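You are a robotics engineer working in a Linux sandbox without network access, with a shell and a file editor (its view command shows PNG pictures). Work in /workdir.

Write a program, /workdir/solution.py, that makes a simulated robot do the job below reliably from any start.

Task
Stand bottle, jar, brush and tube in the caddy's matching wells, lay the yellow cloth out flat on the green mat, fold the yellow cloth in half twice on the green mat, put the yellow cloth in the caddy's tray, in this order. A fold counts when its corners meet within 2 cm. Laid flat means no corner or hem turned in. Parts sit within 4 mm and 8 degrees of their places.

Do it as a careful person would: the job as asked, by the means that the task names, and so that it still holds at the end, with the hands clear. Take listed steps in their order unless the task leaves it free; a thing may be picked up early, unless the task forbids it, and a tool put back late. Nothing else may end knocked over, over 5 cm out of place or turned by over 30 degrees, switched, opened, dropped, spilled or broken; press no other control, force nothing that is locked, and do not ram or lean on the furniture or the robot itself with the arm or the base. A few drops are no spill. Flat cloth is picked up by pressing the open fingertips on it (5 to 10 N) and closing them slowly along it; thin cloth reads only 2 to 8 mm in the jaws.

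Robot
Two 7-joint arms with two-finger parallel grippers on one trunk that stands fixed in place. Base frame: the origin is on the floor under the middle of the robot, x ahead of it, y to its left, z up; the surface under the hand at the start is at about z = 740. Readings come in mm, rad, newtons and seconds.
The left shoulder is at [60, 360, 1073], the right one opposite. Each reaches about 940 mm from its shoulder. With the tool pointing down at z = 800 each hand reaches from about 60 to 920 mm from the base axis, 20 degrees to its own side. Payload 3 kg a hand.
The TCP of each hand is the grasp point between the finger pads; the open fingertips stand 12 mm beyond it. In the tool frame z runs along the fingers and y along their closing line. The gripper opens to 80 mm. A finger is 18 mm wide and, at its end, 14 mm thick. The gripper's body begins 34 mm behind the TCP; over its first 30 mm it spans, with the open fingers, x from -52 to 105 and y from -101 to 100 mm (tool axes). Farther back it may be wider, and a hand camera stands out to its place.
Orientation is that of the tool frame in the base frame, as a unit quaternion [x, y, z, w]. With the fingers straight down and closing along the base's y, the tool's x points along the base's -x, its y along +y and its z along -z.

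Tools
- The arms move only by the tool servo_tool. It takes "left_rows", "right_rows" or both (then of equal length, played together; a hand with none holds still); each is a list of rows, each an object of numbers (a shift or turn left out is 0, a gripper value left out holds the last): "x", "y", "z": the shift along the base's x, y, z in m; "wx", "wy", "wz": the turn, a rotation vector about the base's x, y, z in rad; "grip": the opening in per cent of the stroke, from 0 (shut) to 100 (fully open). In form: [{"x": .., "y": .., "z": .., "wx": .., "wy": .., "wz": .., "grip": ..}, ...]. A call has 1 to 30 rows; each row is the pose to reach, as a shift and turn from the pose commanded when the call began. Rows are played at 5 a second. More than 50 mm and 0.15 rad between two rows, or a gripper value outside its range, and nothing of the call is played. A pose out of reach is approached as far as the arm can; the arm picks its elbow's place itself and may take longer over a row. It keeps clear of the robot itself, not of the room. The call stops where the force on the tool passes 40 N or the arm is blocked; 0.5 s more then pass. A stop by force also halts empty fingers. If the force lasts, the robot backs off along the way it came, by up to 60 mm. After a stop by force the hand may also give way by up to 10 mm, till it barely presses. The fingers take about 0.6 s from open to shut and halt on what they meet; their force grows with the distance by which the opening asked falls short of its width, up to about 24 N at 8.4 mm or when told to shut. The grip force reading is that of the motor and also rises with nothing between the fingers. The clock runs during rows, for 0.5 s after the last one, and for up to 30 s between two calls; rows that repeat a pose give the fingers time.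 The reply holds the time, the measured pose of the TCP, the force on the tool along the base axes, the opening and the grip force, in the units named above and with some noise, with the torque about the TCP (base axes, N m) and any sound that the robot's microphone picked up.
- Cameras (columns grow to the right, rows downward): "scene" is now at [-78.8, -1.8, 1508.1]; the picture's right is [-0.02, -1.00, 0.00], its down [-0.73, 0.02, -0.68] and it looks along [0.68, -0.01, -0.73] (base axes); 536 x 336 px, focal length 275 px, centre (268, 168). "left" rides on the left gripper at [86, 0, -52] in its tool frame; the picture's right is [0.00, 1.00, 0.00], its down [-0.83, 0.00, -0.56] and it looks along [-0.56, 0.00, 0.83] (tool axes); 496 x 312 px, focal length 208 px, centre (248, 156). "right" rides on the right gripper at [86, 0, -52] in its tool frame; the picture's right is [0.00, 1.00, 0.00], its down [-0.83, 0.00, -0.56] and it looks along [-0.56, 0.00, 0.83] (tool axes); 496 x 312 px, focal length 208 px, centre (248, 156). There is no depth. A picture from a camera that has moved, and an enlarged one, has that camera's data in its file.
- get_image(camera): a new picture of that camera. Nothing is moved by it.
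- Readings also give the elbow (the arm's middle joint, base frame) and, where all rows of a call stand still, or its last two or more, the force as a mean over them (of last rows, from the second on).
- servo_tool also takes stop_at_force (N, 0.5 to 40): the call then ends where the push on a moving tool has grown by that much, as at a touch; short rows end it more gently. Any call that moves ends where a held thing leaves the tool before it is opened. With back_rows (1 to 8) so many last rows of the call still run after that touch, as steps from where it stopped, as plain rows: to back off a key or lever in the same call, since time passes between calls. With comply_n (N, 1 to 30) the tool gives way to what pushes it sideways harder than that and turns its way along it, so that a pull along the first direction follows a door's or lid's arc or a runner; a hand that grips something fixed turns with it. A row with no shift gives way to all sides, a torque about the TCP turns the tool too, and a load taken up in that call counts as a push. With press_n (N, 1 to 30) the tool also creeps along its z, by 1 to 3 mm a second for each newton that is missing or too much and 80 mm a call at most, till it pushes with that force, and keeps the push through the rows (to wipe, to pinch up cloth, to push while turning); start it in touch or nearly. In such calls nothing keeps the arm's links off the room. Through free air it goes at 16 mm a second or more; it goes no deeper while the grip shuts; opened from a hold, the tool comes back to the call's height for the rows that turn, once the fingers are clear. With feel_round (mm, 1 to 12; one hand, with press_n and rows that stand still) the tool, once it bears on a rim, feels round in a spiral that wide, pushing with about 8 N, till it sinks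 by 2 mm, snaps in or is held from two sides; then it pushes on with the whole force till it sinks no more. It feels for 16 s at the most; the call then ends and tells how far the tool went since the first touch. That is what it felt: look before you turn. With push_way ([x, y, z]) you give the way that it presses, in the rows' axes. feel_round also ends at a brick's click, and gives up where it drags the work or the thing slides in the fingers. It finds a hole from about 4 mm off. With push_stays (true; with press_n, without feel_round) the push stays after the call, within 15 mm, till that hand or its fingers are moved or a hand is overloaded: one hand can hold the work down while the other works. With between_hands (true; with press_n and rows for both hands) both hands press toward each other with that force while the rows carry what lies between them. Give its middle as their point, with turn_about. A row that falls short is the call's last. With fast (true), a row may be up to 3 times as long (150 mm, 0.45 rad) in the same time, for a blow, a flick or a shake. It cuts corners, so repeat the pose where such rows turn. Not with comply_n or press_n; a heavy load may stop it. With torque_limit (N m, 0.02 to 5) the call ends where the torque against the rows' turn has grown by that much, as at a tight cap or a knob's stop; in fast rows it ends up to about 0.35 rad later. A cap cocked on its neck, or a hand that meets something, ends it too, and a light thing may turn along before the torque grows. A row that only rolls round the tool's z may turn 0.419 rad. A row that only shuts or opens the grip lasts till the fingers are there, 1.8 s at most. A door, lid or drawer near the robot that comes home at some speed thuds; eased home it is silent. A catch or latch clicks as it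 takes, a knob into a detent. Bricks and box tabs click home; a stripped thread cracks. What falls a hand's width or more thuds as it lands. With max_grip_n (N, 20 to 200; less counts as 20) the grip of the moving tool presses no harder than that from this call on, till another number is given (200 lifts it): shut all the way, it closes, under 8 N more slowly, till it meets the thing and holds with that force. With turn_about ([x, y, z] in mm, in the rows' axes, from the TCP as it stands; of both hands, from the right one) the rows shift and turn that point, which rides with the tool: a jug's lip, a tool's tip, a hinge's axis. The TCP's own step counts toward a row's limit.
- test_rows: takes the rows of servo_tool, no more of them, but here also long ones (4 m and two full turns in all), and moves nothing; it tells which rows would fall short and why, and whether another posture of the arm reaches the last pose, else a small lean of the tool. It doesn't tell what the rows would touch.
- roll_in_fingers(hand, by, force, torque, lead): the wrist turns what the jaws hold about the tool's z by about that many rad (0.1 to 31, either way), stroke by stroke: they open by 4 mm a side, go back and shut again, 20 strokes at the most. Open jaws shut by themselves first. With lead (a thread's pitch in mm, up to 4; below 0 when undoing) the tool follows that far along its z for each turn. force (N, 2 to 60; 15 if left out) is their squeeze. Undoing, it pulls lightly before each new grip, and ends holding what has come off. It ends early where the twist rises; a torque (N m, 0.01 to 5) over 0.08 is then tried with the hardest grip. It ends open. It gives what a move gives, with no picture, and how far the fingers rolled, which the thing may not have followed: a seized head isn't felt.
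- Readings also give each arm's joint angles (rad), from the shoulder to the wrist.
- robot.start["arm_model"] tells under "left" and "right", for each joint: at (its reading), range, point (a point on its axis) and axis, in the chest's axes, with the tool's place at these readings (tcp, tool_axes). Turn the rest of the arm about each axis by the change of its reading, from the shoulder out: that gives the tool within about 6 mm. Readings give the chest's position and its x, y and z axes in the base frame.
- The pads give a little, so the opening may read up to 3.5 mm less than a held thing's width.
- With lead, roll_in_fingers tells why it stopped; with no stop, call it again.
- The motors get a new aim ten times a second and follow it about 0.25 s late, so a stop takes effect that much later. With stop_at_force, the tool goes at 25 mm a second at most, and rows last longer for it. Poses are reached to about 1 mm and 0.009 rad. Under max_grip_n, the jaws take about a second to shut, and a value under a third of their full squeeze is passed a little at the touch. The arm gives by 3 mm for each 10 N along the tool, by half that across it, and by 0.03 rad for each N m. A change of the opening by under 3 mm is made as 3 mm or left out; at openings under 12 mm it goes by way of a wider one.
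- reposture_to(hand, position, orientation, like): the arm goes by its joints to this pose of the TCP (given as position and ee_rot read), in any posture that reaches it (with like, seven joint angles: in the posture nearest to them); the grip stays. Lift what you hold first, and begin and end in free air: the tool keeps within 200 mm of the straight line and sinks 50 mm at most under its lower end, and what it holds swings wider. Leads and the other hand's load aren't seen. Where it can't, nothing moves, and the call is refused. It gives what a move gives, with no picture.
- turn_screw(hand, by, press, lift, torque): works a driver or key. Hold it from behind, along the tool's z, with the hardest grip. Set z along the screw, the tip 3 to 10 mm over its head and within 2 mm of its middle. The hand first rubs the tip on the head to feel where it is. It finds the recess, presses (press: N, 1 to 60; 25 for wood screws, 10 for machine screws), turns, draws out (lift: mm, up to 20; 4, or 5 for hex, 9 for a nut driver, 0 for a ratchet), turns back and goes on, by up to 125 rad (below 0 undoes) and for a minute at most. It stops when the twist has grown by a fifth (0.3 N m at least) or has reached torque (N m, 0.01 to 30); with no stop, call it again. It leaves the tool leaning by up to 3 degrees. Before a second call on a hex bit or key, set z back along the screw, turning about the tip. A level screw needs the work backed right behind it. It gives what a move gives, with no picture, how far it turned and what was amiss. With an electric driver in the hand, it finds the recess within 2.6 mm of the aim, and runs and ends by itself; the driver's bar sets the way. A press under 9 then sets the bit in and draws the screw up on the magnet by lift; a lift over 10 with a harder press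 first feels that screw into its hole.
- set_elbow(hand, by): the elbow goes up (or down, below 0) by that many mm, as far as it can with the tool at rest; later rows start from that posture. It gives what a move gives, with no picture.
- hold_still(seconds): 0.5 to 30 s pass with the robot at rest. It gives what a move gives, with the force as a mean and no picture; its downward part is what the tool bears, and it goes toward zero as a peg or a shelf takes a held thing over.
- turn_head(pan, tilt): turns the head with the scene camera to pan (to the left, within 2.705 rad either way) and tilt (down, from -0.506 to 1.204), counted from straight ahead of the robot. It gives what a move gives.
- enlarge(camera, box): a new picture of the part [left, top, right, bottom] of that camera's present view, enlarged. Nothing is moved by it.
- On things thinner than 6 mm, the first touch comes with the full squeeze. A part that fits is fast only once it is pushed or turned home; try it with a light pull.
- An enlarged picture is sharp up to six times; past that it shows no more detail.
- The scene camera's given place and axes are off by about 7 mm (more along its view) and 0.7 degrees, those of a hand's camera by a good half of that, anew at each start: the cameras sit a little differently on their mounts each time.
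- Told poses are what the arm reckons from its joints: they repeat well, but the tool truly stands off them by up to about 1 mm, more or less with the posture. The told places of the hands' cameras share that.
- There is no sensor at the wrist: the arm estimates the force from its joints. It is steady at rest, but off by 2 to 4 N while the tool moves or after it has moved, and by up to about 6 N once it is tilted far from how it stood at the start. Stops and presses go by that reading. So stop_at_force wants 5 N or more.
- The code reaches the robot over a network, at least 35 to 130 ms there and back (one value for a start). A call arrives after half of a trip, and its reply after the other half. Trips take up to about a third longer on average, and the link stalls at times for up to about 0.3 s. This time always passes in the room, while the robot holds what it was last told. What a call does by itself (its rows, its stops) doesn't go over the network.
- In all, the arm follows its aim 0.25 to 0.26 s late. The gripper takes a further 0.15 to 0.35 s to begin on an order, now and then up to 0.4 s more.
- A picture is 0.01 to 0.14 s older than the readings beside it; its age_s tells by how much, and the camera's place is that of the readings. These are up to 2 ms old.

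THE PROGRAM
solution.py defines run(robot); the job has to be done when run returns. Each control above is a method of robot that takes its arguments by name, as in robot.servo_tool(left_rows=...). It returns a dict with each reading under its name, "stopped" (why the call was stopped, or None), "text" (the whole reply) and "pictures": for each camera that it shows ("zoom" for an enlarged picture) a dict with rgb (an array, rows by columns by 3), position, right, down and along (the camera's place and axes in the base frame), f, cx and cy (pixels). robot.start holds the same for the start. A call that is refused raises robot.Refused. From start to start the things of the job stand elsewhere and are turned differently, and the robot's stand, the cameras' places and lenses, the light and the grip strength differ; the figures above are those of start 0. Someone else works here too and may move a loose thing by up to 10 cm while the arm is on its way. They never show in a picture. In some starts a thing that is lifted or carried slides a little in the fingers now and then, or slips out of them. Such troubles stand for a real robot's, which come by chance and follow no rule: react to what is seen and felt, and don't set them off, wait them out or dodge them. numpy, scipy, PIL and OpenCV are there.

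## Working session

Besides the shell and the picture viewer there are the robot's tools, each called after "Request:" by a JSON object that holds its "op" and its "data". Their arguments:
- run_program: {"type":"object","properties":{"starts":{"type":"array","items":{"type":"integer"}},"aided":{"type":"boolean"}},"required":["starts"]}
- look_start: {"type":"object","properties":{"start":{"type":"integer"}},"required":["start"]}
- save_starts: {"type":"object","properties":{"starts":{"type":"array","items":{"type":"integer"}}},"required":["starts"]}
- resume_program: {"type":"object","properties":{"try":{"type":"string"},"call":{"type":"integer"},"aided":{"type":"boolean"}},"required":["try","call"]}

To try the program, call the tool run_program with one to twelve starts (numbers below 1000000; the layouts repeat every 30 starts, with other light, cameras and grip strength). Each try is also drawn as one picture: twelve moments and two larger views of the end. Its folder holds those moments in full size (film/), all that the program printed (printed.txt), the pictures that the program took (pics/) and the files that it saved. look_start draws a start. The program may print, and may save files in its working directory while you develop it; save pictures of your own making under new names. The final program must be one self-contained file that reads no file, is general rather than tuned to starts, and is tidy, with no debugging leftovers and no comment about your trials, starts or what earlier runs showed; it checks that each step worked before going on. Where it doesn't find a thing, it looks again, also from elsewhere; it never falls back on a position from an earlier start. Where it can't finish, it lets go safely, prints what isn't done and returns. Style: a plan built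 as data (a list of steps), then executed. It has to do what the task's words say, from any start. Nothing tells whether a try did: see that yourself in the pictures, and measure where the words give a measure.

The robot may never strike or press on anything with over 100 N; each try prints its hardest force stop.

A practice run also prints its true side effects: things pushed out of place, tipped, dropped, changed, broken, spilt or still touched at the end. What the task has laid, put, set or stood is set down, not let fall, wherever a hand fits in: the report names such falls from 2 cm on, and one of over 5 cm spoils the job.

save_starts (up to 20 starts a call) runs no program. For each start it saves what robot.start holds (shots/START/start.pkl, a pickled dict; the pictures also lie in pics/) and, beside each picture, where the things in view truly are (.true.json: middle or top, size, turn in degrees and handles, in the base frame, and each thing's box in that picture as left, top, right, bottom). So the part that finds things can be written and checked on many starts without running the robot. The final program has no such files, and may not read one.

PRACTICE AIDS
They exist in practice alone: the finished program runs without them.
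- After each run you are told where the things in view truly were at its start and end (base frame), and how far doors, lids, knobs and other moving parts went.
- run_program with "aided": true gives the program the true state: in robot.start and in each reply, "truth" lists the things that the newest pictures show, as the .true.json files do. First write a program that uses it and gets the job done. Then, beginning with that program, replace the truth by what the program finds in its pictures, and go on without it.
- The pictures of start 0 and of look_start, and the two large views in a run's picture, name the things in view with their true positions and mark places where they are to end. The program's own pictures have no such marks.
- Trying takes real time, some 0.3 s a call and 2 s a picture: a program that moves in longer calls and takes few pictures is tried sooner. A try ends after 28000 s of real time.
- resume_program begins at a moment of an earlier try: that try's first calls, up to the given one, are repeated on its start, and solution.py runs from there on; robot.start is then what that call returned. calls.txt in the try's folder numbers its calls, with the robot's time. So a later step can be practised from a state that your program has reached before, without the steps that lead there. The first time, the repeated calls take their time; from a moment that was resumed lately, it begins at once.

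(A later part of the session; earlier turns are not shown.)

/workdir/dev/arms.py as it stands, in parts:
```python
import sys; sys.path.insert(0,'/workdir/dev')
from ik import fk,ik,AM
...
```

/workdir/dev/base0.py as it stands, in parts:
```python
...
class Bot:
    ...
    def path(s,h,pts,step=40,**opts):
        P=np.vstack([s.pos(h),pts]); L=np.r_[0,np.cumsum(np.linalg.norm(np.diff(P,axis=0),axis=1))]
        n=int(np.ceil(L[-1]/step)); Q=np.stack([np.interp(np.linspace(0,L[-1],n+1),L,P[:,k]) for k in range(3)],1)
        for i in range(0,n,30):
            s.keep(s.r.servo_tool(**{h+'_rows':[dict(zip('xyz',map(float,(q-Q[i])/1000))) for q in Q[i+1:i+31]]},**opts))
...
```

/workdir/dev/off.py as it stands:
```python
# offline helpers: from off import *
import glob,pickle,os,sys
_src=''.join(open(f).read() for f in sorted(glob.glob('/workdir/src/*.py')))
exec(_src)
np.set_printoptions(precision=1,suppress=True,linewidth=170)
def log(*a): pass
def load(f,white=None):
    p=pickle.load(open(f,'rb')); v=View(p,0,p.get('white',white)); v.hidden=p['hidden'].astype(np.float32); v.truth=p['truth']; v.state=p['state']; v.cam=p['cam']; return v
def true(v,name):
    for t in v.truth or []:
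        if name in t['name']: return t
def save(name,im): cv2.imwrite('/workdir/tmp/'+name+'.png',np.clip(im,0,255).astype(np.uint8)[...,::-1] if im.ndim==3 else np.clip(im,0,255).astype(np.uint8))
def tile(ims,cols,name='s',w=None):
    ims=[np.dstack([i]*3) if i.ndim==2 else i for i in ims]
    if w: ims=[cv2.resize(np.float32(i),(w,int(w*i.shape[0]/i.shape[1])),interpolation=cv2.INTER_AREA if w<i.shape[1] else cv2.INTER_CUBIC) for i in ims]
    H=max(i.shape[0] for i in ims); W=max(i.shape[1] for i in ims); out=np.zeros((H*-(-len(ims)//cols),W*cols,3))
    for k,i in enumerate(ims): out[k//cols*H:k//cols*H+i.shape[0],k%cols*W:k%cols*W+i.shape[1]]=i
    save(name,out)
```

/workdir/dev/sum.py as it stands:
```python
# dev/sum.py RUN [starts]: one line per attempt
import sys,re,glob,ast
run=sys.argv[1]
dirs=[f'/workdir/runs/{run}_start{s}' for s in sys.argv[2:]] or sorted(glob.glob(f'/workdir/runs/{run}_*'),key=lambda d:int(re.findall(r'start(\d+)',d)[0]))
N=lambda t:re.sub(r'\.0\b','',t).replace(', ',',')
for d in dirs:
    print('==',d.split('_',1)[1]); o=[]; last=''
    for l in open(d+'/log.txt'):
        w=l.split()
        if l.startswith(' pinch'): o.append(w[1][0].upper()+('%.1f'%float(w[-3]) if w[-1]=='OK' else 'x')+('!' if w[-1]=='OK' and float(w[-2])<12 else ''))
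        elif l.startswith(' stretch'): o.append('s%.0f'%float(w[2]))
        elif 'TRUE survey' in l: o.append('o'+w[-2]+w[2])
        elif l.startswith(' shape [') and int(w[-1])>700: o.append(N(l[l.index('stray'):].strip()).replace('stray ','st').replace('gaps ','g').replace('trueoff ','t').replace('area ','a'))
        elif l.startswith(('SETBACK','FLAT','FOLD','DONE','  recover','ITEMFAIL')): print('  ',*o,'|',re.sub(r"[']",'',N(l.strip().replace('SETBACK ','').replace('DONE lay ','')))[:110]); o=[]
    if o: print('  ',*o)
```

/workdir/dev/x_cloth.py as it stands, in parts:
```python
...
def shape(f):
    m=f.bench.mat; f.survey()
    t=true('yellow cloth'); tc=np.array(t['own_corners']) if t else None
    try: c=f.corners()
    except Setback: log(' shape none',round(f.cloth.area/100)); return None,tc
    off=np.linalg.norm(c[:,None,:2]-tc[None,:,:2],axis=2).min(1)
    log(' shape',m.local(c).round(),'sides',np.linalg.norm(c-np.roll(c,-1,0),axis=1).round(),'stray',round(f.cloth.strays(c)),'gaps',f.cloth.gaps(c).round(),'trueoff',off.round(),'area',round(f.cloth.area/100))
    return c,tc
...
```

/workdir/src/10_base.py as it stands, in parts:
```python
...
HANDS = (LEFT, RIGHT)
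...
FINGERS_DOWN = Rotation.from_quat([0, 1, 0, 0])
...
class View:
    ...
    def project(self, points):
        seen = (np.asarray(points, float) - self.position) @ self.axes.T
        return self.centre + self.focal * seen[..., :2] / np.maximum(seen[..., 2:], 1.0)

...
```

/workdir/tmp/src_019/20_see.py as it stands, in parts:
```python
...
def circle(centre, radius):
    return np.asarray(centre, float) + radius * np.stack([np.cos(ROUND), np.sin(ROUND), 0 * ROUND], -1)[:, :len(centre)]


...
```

Request:
{"op": "run_program", "data": {"starts": [0,1,3,8,9,10,11,12,14,17], "aided": true}}

```text
start 0: the program ran to its end; ended at 431 s after 242 calls; force stops 0; side effects: none; picture: runs/020_start0/film.png
truly, at the start (base frame, mm): alcohol bottle middle [477.0, 152.0, 788.0], turned -45.0 degrees; flux jar middle [481.0, 7.0, 765.0], turned -45.0 degrees; dusting brush middle [407.0, 74.0, 783.0], turned -45.0 degrees; swab tube middle [548.0, 81.0, 778.0], turned -45.0 degrees; yellow cloth middle [819.0, -204.0, 758.0], its own corners [[892.0, -138.0, 741.0], [866.0, -225.0, 741.0], [788.0, -258.0, 744.0], [729.0, -131.0, 741.0]], 21% lying open; caddy's tray top [481.0, 78.0, 744.0], turned -45.0 degrees; cleaning caddy middle [506.0, 103.0, 751.0], turned -45.0 degrees
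truly, at the end (base frame, mm): alcohol bottle middle [502.0, 147.0, 788.0], turned -40.0 degrees; flux jar middle [513.0, 3.0, 765.0], turned -41.0 degrees; dusting brush middle [433.0, 65.0, 783.0], turned -42.0 degrees; swab tube middle [578.0, 82.0, 778.0], turned -42.0 degrees; yellow cloth middle [715.0, -97.0, 753.0], its own corners [[798.0, -221.0, 750.0], [714.0, -170.0, 741.0], [540.0, -60.0, 765.0], [780.0, -9.0, 741.0]], 33% lying open; green mat top [827.0, -191.0, 740.0], turned -45.0 degrees; caddy's tray top [512.0, 73.0, 744.0], turned -40.0 degrees; cleaning caddy middle [534.0, 100.0, 751.0], turned -40.0 degrees

start 1: the program crashed; ended at 113 s after 67 calls; force stops 0; side effects: bench cloth is still touched; picture: runs/020_start1/film.png
truly, at the start (base frame, mm): alcohol bottle middle [477.0, 223.0, 788.0], turned -45.0 degrees; flux jar middle [481.0, 78.0, 765.0], turned -45.0 degrees; dusting brush middle [407.0, 145.0, 783.0], turned -45.0 degrees; swab tube middle [548.0, 152.0, 778.0], turned -45.0 degrees; yellow cloth middle [819.0, -133.0, 758.0], its own corners [[892.0, -68.0, 741.0], [866.0, -154.0, 741.0], [788.0, -187.0, 744.0], [729.0, -60.0, 741.0]], 21% lying open; green mat top [827.0, -120.0, 740.0], turned -45.0 degrees; caddy's tray top [481.0, 148.0, 744.0], turned -45.0 degrees; cleaning caddy middle [506.0, 173.0, 751.0], turned -45.0 degrees
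truly, at the end (base frame, mm): alcohol bottle middle [477.0, 223.0, 788.0], turned -45.0 degrees; flux jar middle [481.0, 78.0, 765.0], turned -45.0 degrees; dusting brush middle [407.0, 145.0, 783.0], turned -45.0 degrees; swab tube middle [548.0, 152.0, 778.0], turned -45.0 degrees; yellow cloth middle [738.0, -34.0, 757.0], its own corners [[557.0, 0.0, 800.0], [743.0, -200.0, 785.0], [932.0, -45.0, 741.0], [735.0, 68.0, 741.0]], 67% lying open; green mat top [827.0, -120.0, 740.0], turned -45.0 degrees; caddy's tray top [481.0, 148.0, 744.0], turned -45.0 degrees; cleaning caddy middle [506.0, 173.0, 751.0], turned -45.0 degrees
Traceback (most recent call last):
  File "solution.py", line 1301, in run
    if c is None or f.cloth.area<70000: f.spread()
                                        ~~~~~~~~^^
  File "solution.py", line 1197, in spread
    self.lay_flat()
    ~~~~~~~~~~~~~^^
  File "solution.py", line 1189, in lay_flat
    self.flick(abreast(lane, span, FLICK))
    ~~~~~~~~~~^^^^^^^^^^^^^^^^^^^^^^^^^^^^
  File "solution.py", line 1064, in flick
    self.arms.follow(samples, fast=True)
    ~~~~~~~~~~~~~~~~^^^^^^^^^^^^^^^^^^^^
  File "solution.py", line 195, in follow
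    self._follow_yaw(hand, poses)
    ~~~~~~~~~~~~~~~~^^^^^^^^^^^^^
  File "solution.py", line 212, in _follow_yaw
    self.yaw[hand] = poses[int(np.argmin(misfits)), 5]
                     ~~~~~^^^^^^^^^^^^^^^^^^^^^^^^^^^^
TypeError: list indices must be integers or slices, not tuple

start 3: the program ran to its end; ended at 417 s after 224 calls; force stops 0; side effects: none; picture: runs/020_start3/film.png
truly, at the start (base frame, mm): alcohol bottle middle [442.0, 187.0, 788.0], turned -45.0 degrees; flux jar middle [445.0, 42.0, 765.0], turned -45.0 degrees; dusting brush middle [371.0, 110.0, 783.0], turned -45.0 degrees; swab tube middle [513.0, 117.0, 778.0], turned -45.0 degrees; yellow cloth middle [784.0, -168.0, 758.0], its own corners [[857.0, -103.0, 741.0], [831.0, -190.0, 741.0], [752.0, -223.0, 744.0], [694.0, -95.0, 741.0]], 21% lying open; green mat top [792.0, -156.0, 740.0], turned -45.0 degrees; caddy's tray top [445.0, 113.0, 744.0], turned -45.0 degrees; cleaning caddy middle [470.0, 138.0, 751.0], turned -45.0 degrees
truly, at the end (base frame, mm): alcohol bottle middle [442.0, 187.0, 788.0], turned -45.0 degrees; flux jar middle [445.0, 42.0, 765.0], turned -45.0 degrees; dusting brush middle [371.0, 110.0, 783.0], turned -45.0 degrees; swab tube middle [513.0, 117.0, 778.0], turned -45.0 degrees; yellow cloth middle [776.0, -35.0, 746.0], its own corners [[703.0, -86.0, 744.0], [821.0, 154.0, 747.0], [618.0, 8.0, 741.0], [795.0, -217.0, 741.0]], 57% lying open; green mat top [792.0, -156.0, 740.0], turned -45.0 degrees; caddy's tray top [445.0, 113.0, 744.0], turned -45.0 degrees; cleaning caddy middle [470.0, 138.0, 751.0], turned -45.0 degrees

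start 8: the program ran to its end; ended at 361 s after 185 calls; force stops 0; side effects: none; picture: runs/020_start8/film.png
truly, at the start (base frame, mm): alcohol bottle middle [442.0, 258.0, 788.0], turned -45.0 degrees; flux jar middle [445.0, 113.0, 765.0], turned -45.0 degrees; dusting brush middle [371.0, 180.0, 783.0], turned -45.0 degrees; swab tube middle [513.0, 187.0, 778.0], turned -45.0 degrees; yellow cloth middle [784.0, -98.0, 758.0], its own corners [[857.0, -32.0, 741.0], [831.0, -119.0, 741.0], [752.0, -152.0, 744.0], [694.0, -24.0, 741.0]], 21% lying open; green mat top [792.0, -85.0, 740.0], turned -45.0 degrees; caddy's tray top [445.0, 184.0, 744.0], turned -45.0 degrees; cleaning caddy middle [470.0, 209.0, 751.0], turned -45.0 degrees
truly, at the end (base frame, mm): alcohol bottle middle [442.0, 258.0, 788.0], turned -45.0 degrees; flux jar middle [445.0, 113.0, 765.0], turned -45.0 degrees; dusting brush middle [371.0, 180.0, 783.0], turned -45.0 degrees; swab tube middle [513.0, 187.0, 778.0], turned -45.0 degrees; yellow cloth middle [644.0, 6.0, 759.0], its own corners [[710.0, 11.0, 754.0], [618.0, 0.0, 741.0], [609.0, 40.0, 741.0], [689.0, 14.0, 741.0]], 17% lying open; green mat top [792.0, -85.0, 740.0], turned -45.0 degrees; caddy's tray top [445.0, 184.0, 744.0], turned -45.0 degrees; cleaning caddy middle [470.0, 209.0, 751.0], turned -45.0 degrees

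start 9: the program crashed; ended at 100 s after 59 calls; force stops 0; side effects: bench cloth is still touched; picture: runs/020_start9/film.png
truly, at the start (base frame, mm): alcohol bottle middle [477.0, 152.0, 788.0], turned -45.0 degrees; flux jar middle [481.0, 7.0, 765.0], turned -45.0 degrees; dusting brush middle [407.0, 74.0, 783.0], turned -45.0 degrees; swab tube middle [548.0, 81.0, 778.0], turned -45.0 degrees; yellow cloth middle [819.0, -204.0, 758.0], its own corners [[892.0, -138.0, 741.0], [866.0, -225.0, 741.0], [788.0, -258.0, 744.0], [729.0, -131.0, 741.0]], 21% lying open; green mat top [827.0, -191.0, 740.0], turned -45.0 degrees; caddy's tray top [481.0, 78.0, 744.0], turned -45.0 degrees; cleaning caddy middle [506.0, 103.0, 751.0], turned -45.0 degrees
truly, at the end (base frame, mm): alcohol bottle middle [477.0, 152.0, 788.0], turned -45.0 degrees; flux jar middle [481.0, 7.0, 765.0], turned -45.0 degrees; dusting brush middle [407.0, 74.0, 783.0], turned -45.0 degrees; swab tube middle [548.0, 81.0, 778.0], turned -45.0 degrees; yellow cloth middle [694.0, -134.0, 760.0], its own corners [[550.0, -88.0, 796.0], [639.0, -160.0, 741.0], [877.0, -142.0, 741.0], [757.0, -249.0, 763.0]], 37% lying open; green mat top [827.0, -191.0, 740.0], turned -45.0 degrees; caddy's tray top [481.0, 78.0, 744.0], turned -45.0 degrees; cleaning caddy middle [506.0, 103.0, 751.0], turned -45.0 degrees
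Traceback (most recent call last):
  File "solution.py", line 1301, in run
    if c is None or f.cloth.area<70000: f.spread()
                                        ~~~~~~~~^^
  File "solution.py", line 1197, in spread
    self.lay_flat()
    ~~~~~~~~~~~~~^^
  File "solution.py", line 1189, in lay_flat
    self.flick(abreast(lane, span, FLICK))
    ~~~~~~~~~~^^^^^^^^^^^^^^^^^^^^^^^^^^^^
  File "solution.py", line 1064, in flick
    self.arms.follow(samples, fast=True)
    ~~~~~~~~~~~~~~~~^^^^^^^^^^^^^^^^^^^^
  File "solution.py", line 195, in follow
    self._follow_yaw(hand, poses)
    ~~~~~~~~~~~~~~~~^^^^^^^^^^^^^
  File "solution.py", line 212, in _follow_yaw
    self.yaw[hand] = poses[int(np.argmin(misfits)), 5]
                     ~~~~~^^^^^^^^^^^^^^^^^^^^^^^^^^^^
TypeError: list indices must be integers or slices, not tuple

start 10: the program crashed; ended at 104 s after 59 calls; force stops 0; side effects: bench cloth is still touched; picture: runs/020_start10/film.png
truly, at the start (base frame, mm): alcohol bottle middle [477.0, 152.0, 788.0], turned -45.0 degrees; flux jar middle [481.0, 7.0, 765.0], turned -45.0 degrees; dusting brush middle [407.0, 74.0, 783.0], turned -45.0 degrees; swab tube middle [548.0, 81.0, 778.0], turned -45.0 degrees; yellow cloth middle [819.0, -204.0, 758.0], its own corners [[892.0, -138.0, 741.0], [866.0, -225.0, 741.0], [788.0, -258.0, 744.0], [729.0, -131.0, 741.0]], 21% lying open; green mat top [827.0, -191.0, 740.0], turned -45.0 degrees; caddy's tray top [481.0, 78.0, 744.0], turned -45.0 degrees; cleaning caddy middle [506.0, 103.0, 751.0], turned -45.0 degrees
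truly, at the end (base frame, mm): alcohol bottle middle [477.0, 152.0, 788.0], turned -45.0 degrees; flux jar middle [481.0, 7.0, 765.0], turned -45.0 degrees; dusting brush middle [407.0, 74.0, 783.0], turned -45.0 degrees; swab tube middle [548.0, 81.0, 778.0], turned -45.0 degrees; yellow cloth middle [696.0, -126.0, 762.0], its own corners [[551.0, -91.0, 804.0], [614.0, -169.0, 750.0], [848.0, -47.0, 764.0], [747.0, -258.0, 759.0]], 43% lying open; green mat top [827.0, -191.0, 740.0], turned -45.0 degrees; caddy's tray top [481.0, 78.0, 744.0], turned -45.0 degrees; cleaning caddy middle [506.0, 103.0, 751.0], turned -45.0 degrees
Traceback (most recent call last):
  File "solution.py", line 1301, in run
    if c is None or f.cloth.area<70000: f.spread()
                                        ~~~~~~~~^^
  File "solution.py", line 1197, in spread
    self.lay_flat()
    ~~~~~~~~~~~~~^^
  File "solution.py", line 1189, in lay_flat
    self.flick(abreast(lane, span, FLICK))
    ~~~~~~~~~~^^^^^^^^^^^^^^^^^^^^^^^^^^^^
  File "solution.py", line 1064, in flick
    self.arms.follow(samples, fast=True)
    ~~~~~~~~~~~~~~~~^^^^^^^^^^^^^^^^^^^^
  File "solution.py", line 195, in follow
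    self._follow_yaw(hand, poses)
    ~~~~~~~~~~~~~~~~^^^^^^^^^^^^^
  File "solution.py", line 212, in _follow_yaw
    self.yaw[hand] = poses[int(np.argmin(misfits)), 5]
                     ~~~~~^^^^^^^^^^^^^^^^^^^^^^^^^^^^
TypeError: list indices must be integers or slices, not tuple

start 11: the program ran to its end; ended at 342 s after 171 calls; force stops 0; side effects: none; picture: runs/020_start11/film.png
truly, at the start (base frame, mm): alcohol bottle middle [477.0, 152.0, 788.0], turned -45.0 degrees; flux jar middle [481.0, 7.0, 765.0], turned -45.0 degrees; dusting brush middle [407.0, 74.0, 783.0], turned -45.0 degrees; swab tube middle [548.0, 81.0, 778.0], turned -45.0 degrees; yellow cloth middle [819.0, -204.0, 758.0], its own corners [[892.0, -138.0, 741.0], [866.0, -225.0, 741.0], [788.0, -258.0, 744.0], [729.0, -131.0, 741.0]], 21% lying open; caddy's tray top [481.0, 78.0, 744.0], turned -45.0 degrees; cleaning caddy middle [506.0, 103.0, 751.0], turned -45.0 degrees
truly, at the end (base frame, mm): alcohol bottle middle [477.0, 152.0, 788.0], turned -45.0 degrees; flux jar middle [481.0, 7.0, 765.0], turned -45.0 degrees; dusting brush middle [407.0, 74.0, 783.0], turned -45.0 degrees; swab tube middle [548.0, 81.0, 778.0], turned -45.0 degrees; yellow cloth middle [685.0, -109.0, 758.0], its own corners [[697.0, -68.0, 744.0], [703.0, -70.0, 741.0], [582.0, -42.0, 760.0], [710.0, -113.0, 772.0]], 22% lying open; green mat top [827.0, -191.0, 740.0], turned -45.0 degrees; caddy's tray top [481.0, 78.0, 744.0], turned -45.0 degrees; cleaning caddy middle [506.0, 103.0, 751.0], turned -45.0 degrees

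start 12: the program ran to its end; ended at 366 s after 194 calls; force stops 0; side effects: none; picture: runs/020_start12/film.png
truly, at the start (base frame, mm): alcohol bottle middle [477.0, 152.0, 788.0], turned -45.0 degrees; flux jar middle [481.0, 7.0, 765.0], turned -45.0 degrees; dusting brush middle [407.0, 74.0, 783.0], turned -45.0 degrees; swab tube middle [548.0, 81.0, 778.0], turned -45.0 degrees; yellow cloth middle [819.0, -204.0, 758.0], its own corners [[892.0, -138.0, 741.0], [866.0, -225.0, 741.0], [788.0, -258.0, 744.0], [729.0, -131.0, 741.0]], 21% lying open; green mat top [827.0, -191.0, 740.0], turned -45.0 degrees; caddy's tray top [481.0, 78.0, 744.0], turned -45.0 degrees; cleaning caddy middle [506.0, 103.0, 751.0], turned -45.0 degrees
truly, at the end (base frame, mm): alcohol bottle middle [477.0, 152.0, 788.0], turned -45.0 degrees; flux jar middle [481.0, 7.0, 765.0], turned -45.0 degrees; dusting brush middle [407.0, 74.0, 783.0], turned -45.0 degrees; swab tube middle [548.0, 81.0, 778.0], turned -45.0 degrees; yellow cloth middle [793.0, -47.0, 749.0], its own corners [[810.0, 132.0, 748.0], [744.0, -52.0, 756.0], [809.0, -124.0, 769.0], [668.0, -23.0, 743.0]], 36% lying open; green mat top [827.0, -191.0, 740.0], turned -45.0 degrees; caddy's tray top [481.0, 78.0, 744.0], turned -45.0 degrees; cleaning caddy middle [506.0, 103.0, 751.0], turned -45.0 degrees

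start 14: the program crashed; ended at 191 s after 105 calls; force stops 0; side effects: bench cloth is still touched; picture: runs/020_start14/film.png
truly, at the start (base frame, mm): alcohol bottle middle [477.0, 152.0, 788.0], turned -45.0 degrees; flux jar middle [481.0, 7.0, 765.0], turned -45.0 degrees; dusting brush middle [407.0, 74.0, 783.0], turned -45.0 degrees; swab tube middle [548.0, 81.0, 778.0], turned -45.0 degrees; yellow cloth middle [819.0, -204.0, 758.0], its own corners [[892.0, -138.0, 741.0], [866.0, -225.0, 741.0], [788.0, -258.0, 744.0], [729.0, -131.0, 741.0]], 21% lying open; green mat top [827.0, -191.0, 740.0], turned -45.0 degrees; caddy's tray top [481.0, 78.0, 744.0], turned -45.0 degrees; cleaning caddy middle [506.0, 103.0, 751.0], turned -45.0 degrees
truly, at the end (base frame, mm): alcohol bottle middle [477.0, 152.0, 788.0], turned -45.0 degrees; flux jar middle [481.0, 7.0, 765.0], turned -45.0 degrees; dusting brush middle [407.0, 74.0, 783.0], turned -45.0 degrees; swab tube middle [548.0, 81.0, 778.0], turned -45.0 degrees; yellow cloth middle [679.0, -103.0, 760.0], its own corners [[555.0, -105.0, 780.0], [809.0, -19.0, 743.0], [719.0, -263.0, 785.0], [541.0, -78.0, 793.0]], 44% lying open; green mat top [827.0, -191.0, 740.0], turned -45.0 degrees; caddy's tray top [481.0, 78.0, 744.0], turned -45.0 degrees; cleaning caddy middle [506.0, 103.0, 751.0], turned -45.0 degrees
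Traceback (most recent call last):
  File "solution.py", line 1301, in run
    if c is None or f.cloth.area<70000: f.spread()
                                        ~~~~~~~~^^
  File "solution.py", line 1197, in spread
    self.lay_flat()
    ~~~~~~~~~~~~~^^
  File "solution.py", line 1189, in lay_flat
    self.flick(abreast(lane, span, FLICK))
    ~~~~~~~~~~^^^^^^^^^^^^^^^^^^^^^^^^^^^^
  File "solution.py", line 1064, in flick
    self.arms.follow(samples, fast=True)
    ~~~~~~~~~~~~~~~~^^^^^^^^^^^^^^^^^^^^
  File "solution.py", line 195, in follow
    self._follow_yaw(hand, poses)
    ~~~~~~~~~~~~~~~~^^^^^^^^^^^^^
  File "solution.py", line 212, in _follow_yaw
    self.yaw[hand] = poses[int(np.argmin(misfits)), 5]
                     ~~~~~^^^^^^^^^^^^^^^^^^^^^^^^^^^^
TypeError: list indices must be integers or slices, not tuple

start 17: the program ran to its end; ended at 410 s after 224 calls; force stops 0; side effects: none; picture: runs/020_start17/film.png
truly, at the start (base frame, mm): alcohol bottle middle [407.0, 223.0, 788.0], turned -45.0 degrees; flux jar middle [410.0, 78.0, 765.0], turned -45.0 degrees; dusting brush middle [336.0, 145.0, 783.0], turned -45.0 degrees; swab tube middle [477.0, 152.0, 778.0], turned -45.0 degrees; yellow cloth middle [749.0, -133.0, 758.0], its own corners [[822.0, -68.0, 741.0], [795.0, -154.0, 741.0], [717.0, -187.0, 744.0], [659.0, -60.0, 741.0]], 21% lying open; green mat top [757.0, -120.0, 740.0], turned -45.0 degrees; caddy's tray top [410.0, 148.0, 744.0], turned -45.0 degrees; cleaning caddy middle [435.0, 173.0, 751.0], turned -45.0 degrees
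truly, at the end (base frame, mm): alcohol bottle middle [410.0, 200.0, 788.0], turned -50.0 degrees; flux jar middle [403.0, 54.0, 765.0], turned -49.0 degrees; dusting brush middle [333.0, 124.0, 783.0], turned -50.0 degrees; swab tube middle [475.0, 122.0, 778.0], turned -45.0 degrees; yellow cloth middle [568.0, 8.0, 757.0], its own corners [[635.0, 99.0, 741.0], [565.0, 58.0, 743.0], [604.0, -68.0, 741.0], [572.0, -22.0, 778.0]], 19% lying open; green mat top [757.0, -120.0, 740.0], turned -45.0 degrees; caddy's tray top [407.0, 121.0, 744.0], turned -50.0 degrees; cleaning caddy middle [434.0, 144.0, 751.0], turned -50.0 degrees
```

```bash
cd /workdir && python dev/sum.py 020
```

```text
== start0
   o0.21#8 R2.8 R2.4 L2.0 s344 Rx | 98.9 a tip of the cloth lies out of reach [spread,take_tip]
   o0.43#17 R3.2 R2.6 | 154.5 a tip of the cloth lies out of reach [spread,take_tip]
   o0.21#21 R2.8 R1.8 L2.4 s375 | 245.3 a tip of the cloth lies out of reach [spread,take_tip]
   o0.44#28 R2.4 | 289.2 a tip of the cloth lies out of reach [spread,take_tip]
   o0.27#32 Rx Rx R2.8 R1.8 L2.4 s287 R2.4 | 418.5 an arm fell short of its aim [spread,lay_flat,swing_round]
   | recover an arm fell short of its aim
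   o0.33#40
== start1
   o0.21#8 R10.0 R2.4 L2.2 s343 R2.0 s245
== start3
   o0.21#8 R2.2 | 49.1 a tip of the cloth lies out of reach [spread,take_tip]
   o0.24#12 R2.1 | 95.3 the end of the cloth is out of sight [spread,take_tip,tip]
   o0.26#16 R2.2 L2.6 s292 | 170 a tip of the cloth lies out of reach [spread,take_tip]
   o0.44#23 R2.6 L2.6 s314 | 240 a tip of the cloth lies out of reach [spread,take_tip]
   o0.4#30 R2.6 | 283.4 a tip of the cloth lies out of reach [spread,take_tip]
   o0.17#34 R2.9 R3.8 R3.2 R1.3 L2.1 s348 | 402.8 a tip of the cloth lies out of reach [spread,take_tip]
   o0.57#41
== start8
   o0.21#8 R2.0 | 48.5 the end of the cloth is out of sight [spread,take_tip,tip]
   o0.15#12 Rx R4.2 Rx R3.7 R1.7 | 152.3 a tip of the cloth lies out of reach [spread,take_tip]
   o0.17#16 R2.7 | 201.6 a tip of the cloth lies out of reach [spread,take_tip]
   o0.17#20 Rx R1.5 | 254.7 stopped in row 14 (right hand): the held thing left the tool; the comm [spread,trail_lowest_corner,carry
   o0.21#23 R2.7 | 292.3 the end of the cloth is out of sight [spread,take_tip,tip]
   o0.18#27 R2.7 | 340.1 the end of the cloth is out of sight [spread,take_tip,tip]
   o0.17#31
== start9
   o0.21#8 R1.9 L3.6 s264 R2.1 s233
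== start10
   o0.21#8 R1.9 L2.6 s266 R1.9 s233
== start11
   o0.21#8 R1.8 | 48.6 a tip of the cloth lies out of reach [spread,take_tip]
   o0.2#12 R2.4 | 97 a tip of the cloth lies out of reach [spread,take_tip]
   o0.23#16 R1.5 | 149.8 a tip of the cloth lies out of reach [spread,take_tip]
   o0.18#20 R1.5 | 196 the end of the cloth is out of sight [spread,take_tip,tip]
   o0.23#24 R2.4 | 245.4 the end of the cloth is out of sight [spread,take_tip,tip]
   o0.23#28 R3.0 R3.0 R1.8 | 321 a tip of the cloth lies out of reach [spread,take_tip]
   o0.22#32
== start12
   o0.21#8 R1.9 L2.5 s315 | 80.5 a tip of the cloth lies out of reach [spread,take_tip]
   o0.34#15 R2.1 | 125.8 a tip of the cloth lies out of reach [spread,take_tip]
   o0.2#19 R2.1 L2.3 s298 | 204.4 a tip of the cloth lies out of reach [spread,take_tip]
   o0.5#27 R1.9 L2.3 s326 | 279.4 a tip of the cloth lies out of reach [spread,take_tip]
   o0.47#34 R1.7 L2.5 s324 | 351.8 a tip of the cloth lies out of reach [spread,take_tip]
   o0.36#41
== start14
   o0.21#8 R2.5 | 49.1 a tip of the cloth lies out of reach [spread,take_tip]
   o0.2#12 R5.0 Rx R3.4 R1.9 L2.7 s298 R2.5 s245
== start17
   o0.21#8 R2.1 | 48.9 a tip of the cloth lies out of reach [spread,take_tip]
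   o0.23#12 R2.4 | 94.8 the end of the cloth is out of sight [spread,take_tip,tip]
   o0.18#16 R3.1 Rx R4.2 R4.5 Rx R3.1 | 199.4 the end of the cloth is out of sight [spread,take_tip,tip]
   o0.19#20 Rx Rx R3.1 R5.2 R3.1 | 298.9 a tip of the cloth lies out of reach [spread,take_tip]
   o0.2#24 R2.8 R2.8 R3.1 R2.8 | 389.3 a tip of the cloth lies out of reach [spread,take_tip]
   o0.19#28
```

```bash
cd /workdir && cat > dev/vt.py <<'EOF'
# dev/vt.py RUN cols width start:n ... raw views with true corners marked
import sys,re; sys.path.insert(0,'/workdir/dev')
from off import *
run,cols,w=sys.argv[1],int(sys.argv[2]),int(sys.argv[3]); ims=[]
for a in sys.argv[4:]:
    s,ns=a.split(':')
    for n in ns.split(','):
        v=load(glob.glob(f'/workdir/runs/{run}_start{s}*/views/%03d.pkl'%int(n))[0]); im=np.ascontiguousarray(np.clip(v.rgb*1.15,0,255).astype(np.uint8)); t=true(v,'yellow cloth')
        if t:
            for p in v.project(np.array(t['own_corners'])): cv2.circle(im,tuple(np.int32(p)),4,(255,0,0),1)
        cv2.putText(im,f"{s} #{n} {v.cam}",(4,18),0,.7,(255,0,255),2); ims.append(im)
tile(ims,cols,w=w)
EOF
for s in 3 8 11 17 14; do grep -E "TRUE (take_tip|setback)|^ pinch" runs/020_start$s/log.txt | head -5 | cut -c1-150; echo; done; python dev/vt.py 020 4 400 3:9,13 8:9,13 11:9,13 17:9,13 14:9 12:9,11,12
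```

```text
 pinch right 32.4 [-48.3, -61.8] 42.0 lean 0.0 z 16.7 w 2.2 26.9 OK
  TRUE take_tip #9 [[-113, -66, 15], [-123, -192, 31], [44, -185, 132], [7, -157, 17]] 0.25 150.0
  TRUE setback #10 [[-113, -66, 15], [-123, -192, 31], [42, -184, 132], [7, -157, 17]] 0.25 150.0
 pinch right 81.4 [-217.7, -68.1] 42.0 lean 0.0 z 16.5 w 2.1 27.0 OK
  TRUE take_tip #13 [[69, -307, -131], [-17, -221, -22], [-6, -192, 8], [-31, -173, 1]] 0.15 138.0

 pinch right 31.9 [-49.3, -61.6] 42.0 lean 0.0 z 16.7 w 2.0 25.5 OK
  TRUE take_tip #9 [[81, -204, -200], [12, -219, -139], [-27, -186, 116], [70, -218, -42]] 0.12 152.0
  TRUE setback #10 [[94, -216, -201], [12, -231, -140], [-25, -184, 117], [70, -223, -42]] 0.13 152.0
 pinch right 83.4 [-120.3, 23.6] 42.0 lean 0.0 z 19.9 w 0.0 3.3 MISS
 pinch right 94.1 [-137.7, 18.8] 42.0 lean 0.0 z 22.2 w 4.2 33.5 OK

 pinch right 31.8 [-47.7, -61.7] 42.0 lean 0.0 z 16.4 w 1.8 35.3 OK
  TRUE take_tip #9 [[-103, -44, 5], [-163, -185, 8], [-23, -183, 136], [-3, -145, 5]] 0.34 154.0
  TRUE setback #10 [[-103, -44, 5], [-163, -185, 8], [-23, -183, 136], [-3, -145, 5]] 0.34 154.0
 pinch right 83.3 [-278.9, -36.8] 42.0 lean 0.33 z 17.6 w 2.4 34.8 OK
  TRUE take_tip #13 [[-118, -119, 2], [-1, -290, 29], [24, -225, 103], [2, -136, 17]] 0.3 143.0

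 pinch right 32.0 [-49.0, -61.6] 42.0 lean 0.0 z 15.3 w 2.1 24.0 OK
  TRUE take_tip #9 [[-108, -41, 6], [-156, -198, 5], [9, -168, 135], [8, -135, 21]] 0.32 156.0
  TRUE setback #10 [[-108, -41, 6], [-156, -198, 5], [9, -168, 135], [8, -135, 21]] 0.32 156.0
 pinch right 80.5 [-97.9, 35.2] 42.0 lean 0.0 z 13.7 w 2.4 19.0 OK
  TRUE take_tip #13 [[-27, -216, 124], [58, -247, -75], [77, -256, -192], [54, -228, -111]] 0.1 142.0

 pinch right 31.6 [-47.5, -61.5] 42.0 lean 0.0 z 15.8 w 2.5 24.6 OK
  TRUE take_tip #9 [[-137, -104, 3], [-130, -96, 9], [23, -175, 132], [-11, -244, -16]] 0.28 151.0
  TRUE setback #10 [[-137, -104, 3], [-130, -96, 9], [23, -175, 132], [-11, -244, -16]] 0.28 151.0
 pinch right 86.6 [-226.5, -59.8] 42.0 lean 0.0 z 13.6 w 5.0 25.7 OK
 pinch right 100.5 [-246.7, 14.2] 42.0 lean 0.0 z 15.7 w 0.0 20.6 MISS
```

View /workdir/tmp/s.png

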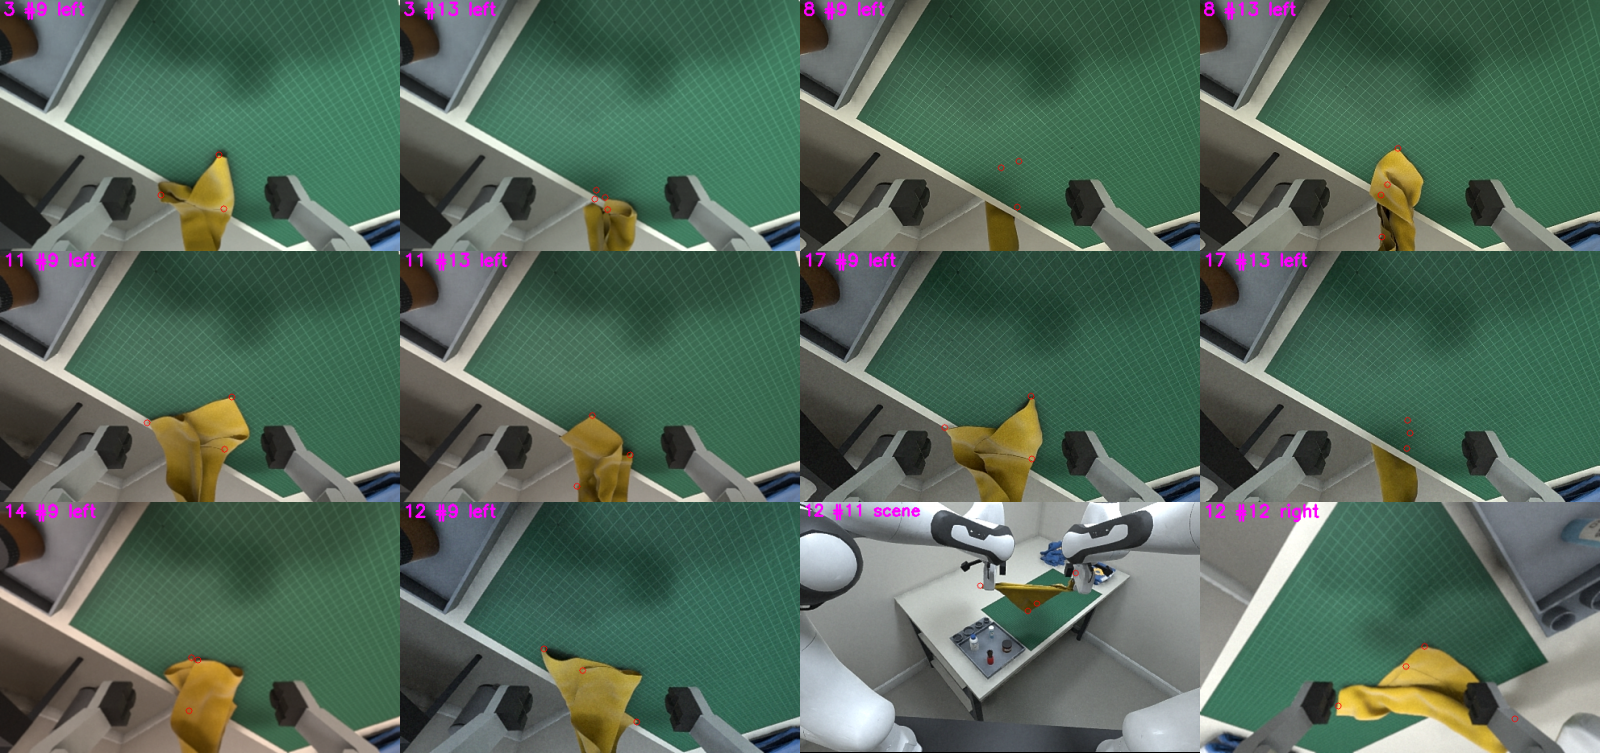

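```bash
cd /workdir && cat > dev/pushed.py <<'EOF'
import sys; sys.path.insert(0,'/workdir/dev')
from off import *
for s in sys.argv[2:]:
    last=None
    for f in sorted(glob.glob(f'/workdir/runs/{sys.argv[1]}_start{s}/views/*.pkl')):
        p=pickle.load(open(f,'rb')); t=[t for t in p['truth'] or [] if 'tray' in t['name']]
        if not t: continue
        c=np.array(t[0].get('top',t[0].get('centre')))
        if last is not None and np.linalg.norm(c-last[0])>1.5: print(s,f[-7:],last[1],'->',p['state']['time'],c-last[0])
        last=c,p['state']['time']
EOF
python dev/pushed.py 020 0 17; grep -n "pinch" runs/020_start17/log.txt | cut -c1-100 | tail -14;  grep -n "pinch" runs/020_start0/log.txt | cut -c1-100 | tail -8; tail -12 runs/020_start0/trace.txt | cut -c1-220
```

```text
0 033.pkl 313.3 -> 377.3 [31. -5.  0.]
17 021.pkl 221.0 -> 298.9 [ -3. -27.   0.]
26: pinch right 140.9 [-206.6, -46.7] 42.0 lean 0.0 z 17.7 w 0.0 14.1 MISS
27: pinch right 150.7 [-188.7, -49.0] 42.0 lean 0.0 z 17.2 w 4.2 22.7 OK
28: pinch right 162.6 [-207.3, -43.0] 42.0 lean 0.0 z 17.6 w 4.5 23.6 OK
29: pinch right 174.7 [-93.9, -78.3] 42.0 lean 0.0 z 13.8 w 0.0 17.1 MISS
30: pinch right 184.4 [-110.6, -71.5] 42.0 lean 0.0 z 16.6 w 3.1 23.6 OK
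37: pinch right 232.8 [-302.0, -3.9] 42.0 lean -0.12 z 32.4 w 0.0 18.8 MISS
39: pinch right 246.1 [-291.0, -18.1] 42.0 lean -0.12 z 32.7 w 0.0 6.6 MISS
40: pinch right 258.3 [-254.1, -80.6] 42.0 lean 0.33 z 20.6 w 3.1 24.0 OK
41: pinch right 271.3 [-164.7, -73.7] 42.0 lean 0.0 z 18.4 w 5.2 21.4 OK
42: pinch right 284.6 [-236.6, -137.3] 42.0 lean 0.0 z 14.0 w 3.1 23.7 OK
48: pinch right 335.3 [-113.9, -193.3] 42.0 lean 0.0 z 16.4 w 2.8 24.1 OK
49: pinch right 348.7 [-68.9, -101.9] 42.0 lean 0.0 z 16.4 w 2.8 20.4 OK
50: pinch right 360.9 [-58.2, -167.1] 42.0 lean 0.0 z 16.3 w 3.1 19.9 OK
51: pinch right 374.4 [-62.6, -127.2] 42.0 lean 0.0 z 17.9 w 2.8 19.7 OK
40: pinch left 226.5 [-217.8, -114.5] 40 lean 0.0 z 14.2 w 2.4 24.1 OK
49: pinch right 271.6 [-16.0, -21.5] 42.0 lean 0.0 z 15.0 w 2.4 23.8 OK
56: pinch right 325.5 [-301.4, -80.7] 42.0 lean 0.33 z 35.1 w 0.0 15.9 MISS
58: pinch right 335.0 [-284.8, -73.8] 42.0 lean 0.33 z 35.1 w 0.0 18.1 MISS
59: pinch right 348.9 [-246.3, -111.7] 42.0 lean 0.0 z 15.5 w 2.8 17.9 OK
60: pinch right 361.4 [-214.0, -24.8] 42.0 lean 0.0 z 16.6 w 1.8 20.2 OK
63: pinch left 387.8 [-146.0, -108.6] 40 lean 0.12 z 15.1 w 2.4 20.6 OK
69: pinch right 413.3 [-219.9, -59.2] 40 lean 0.0 z 13.7 w 2.4 23.8 OK
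406.0 2  r [632.9, -73.9, 782.1] F[-1.1, 0.1, -0.1] w39.6 g0.1 
407.5 5 {'stop_at_force': 15} r [632.6, -75.1, 762.2] F[-2.1, -0.3, -0.3] w39.6 g0.2 
409.3 6 {'press_n': 10.0} r [633.7, -74.2, 753.7] F[-2.9, -0.7, 9.6] w39.6 g0.1 
411.4 2 {'press_n': 10.0, 'max_grip_n': 20} r [634.6, -74.3, 754.2] F[-1.6, 0.3, 9.7] w2.4 g24.1 
412.4 2  r [632.4, -75.0, 757.7] F[-1.8, 0.0, -1.6] w2.4 g24.0 
413.3 2 {'max_grip_n': 200} r [632.6, -74.9, 758.4] F[-1.6, -0.1, -1.7] w2.4 g23.8 
418.5 24  l [632.7, -36.3, 1040.9] F[1.3, -0.1, -1.4] w2.2 g19.2 r [762.9, -193.8, 1040.7] F[-2.1, 0.9, 0.2] w2.4 g24.3 
420.9 7  l [680.1, 33.0, 1039.1] F[1.9, -1.0, -2.2] w2.2 g20.0 r [824.9, -111.2, 1039.2] F[-0.9, -1.3, -0.5] w2.4 g24.3 
423.4 11  l [628.8, -18.0, 910.7] F[0.6, -0.4, -0.7] w2.2 g19.9 r [768.7, -167.7, 899.6] F[-1.6, -0.4, 0.6] w2.4 g24.2 
425.0 1  l [628.8, -18.4, 910.0] F[0.5, 0.6, -0.3] w60.0 g0.1 r [768.8, -168.0, 899.2] F[-1.2, -0.4, 0.8] w59.8 g0.0 
428.3 13  l [449.7, 400.3, 1050.9] F[1.4, -0.3, -1.6] w80.0 g0.1 r [479.4, -449.5, 1049.9] F[-1.1, -0.6, -0.3] w79.8 g0.0 
430.6 8  r [632.3, -201.9, 1070.1] F[-0.5, 0.3, -0.3] w79.8 g0.0 
```

```bash
cd /workdir && python - <<'EOF'
import sys; sys.path.insert(0,'/workdir/dev')
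from off import *
for f in sorted(glob.glob('runs/020_start0/views/*.pkl'))[-4:-2]:
    v=load(f); S=v.state; print(f[-7:],S['time'],S['left_position'],S['right_position'],S['left_joint angles'],S['right_joint angles'])
    for h in HANDS:
        R=Rotation.from_quat(S[h+'_ee_rot']); print(h,(R*FINGERS_DOWN.inv()).as_rotvec()*57.3)
AM=pickle.load(open('/workdir/shots/0/start.pkl','rb'))['arm_model']; print(AM['left']['range'])
EOF
grep -n "" runs/020_start0/calls.txt | sed -n '228,234p' | cut -c1-300; sed -n 63,72p runs/020_start0/log.txt | cut -c1-200
```

```text
037.pkl 404.9 [814.2, 81.9, 835.0] [632.4, -65.0, 810.1] [-0.241, 1.187, 0.798, 1.286, -0.534, 0.595, -1.126] [0.771, 0.688, -0.312, 1.824, 0.311, 0.682, 0.269]
left [-10.1 -30.  -87.7]
right [-0.3  0.2  0.7]
038.pkl 418.5 [632.7, -36.3, 1040.9] [762.9, -193.8, 1040.7] [0.155, 0.56, 0.585, 1.452, -0.316, 1.225, 0.665] [0.367, 0.593, -0.185, 1.307, 0.106, 1.248, -1.358]
left [-0.1  0.  -6.4]
right [-0.3 -0.1 88.1]
[[-2.86234, 2.86234], [-1.72788, 1.72788], [-2.86234, 2.86234], [0.10472, 3.03687], [-2.86234, 2.86234], [-0.57596, 3.12414], [-3.64774, 2.07694]]
228:228 407.5 s servo_tool
229:229 409.3 s servo_tool
230:230 411.4 s servo_tool
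231:231 412.4 s servo_tool
232:232 413.3 s servo_tool
233:233 418.5 s servo_tool
234:234 418.6 s get_image
 pinch left 387.8 [-146.0, -108.6] 40 lean 0.12 z 15.1 w 2.4 20.6 OK
STOP 393.8 stopped in row 8 (right hand): the force on the tool changed by as much as was asked; the 
 stretch 393.8 286.8
  TRUE curtain #35 [[-136, -206, 75], [-332, -23, 52], [-381, 26, 314], [-201, -161, 246]] 0.11 314.0
  TRUE take_tip #36 [[-143, -156, 6], [-312, 57, 22], [-222, 194, 98], [-71, 0, 2]] 0.67 98.0
  TRUE take_tip #37 [[-143, -156, 6], [-312, 57, 22], [-223, 194, 98], [-71, 0, 2]] 0.67 98.0
 pinch right 413.3 [-219.9, -59.2] 40 lean 0.0 z 13.7 w 2.4 23.8 OK
TEXT 418.5 left hand out of reach, approached as far as the arm can: row 23 (row 23: the arm would meet the other arm; short by 12.0 mm and 0.07 rad)
SETBACK 418.5 an arm fell short of its aim ['spread', 'lay_flat', 'swing_round']
  TRUE setback #38 [[-30, -87, 189], [-76, -81, 140], [-264, -46, 314], [-136, 33, 78]] 0.21 314.0
```

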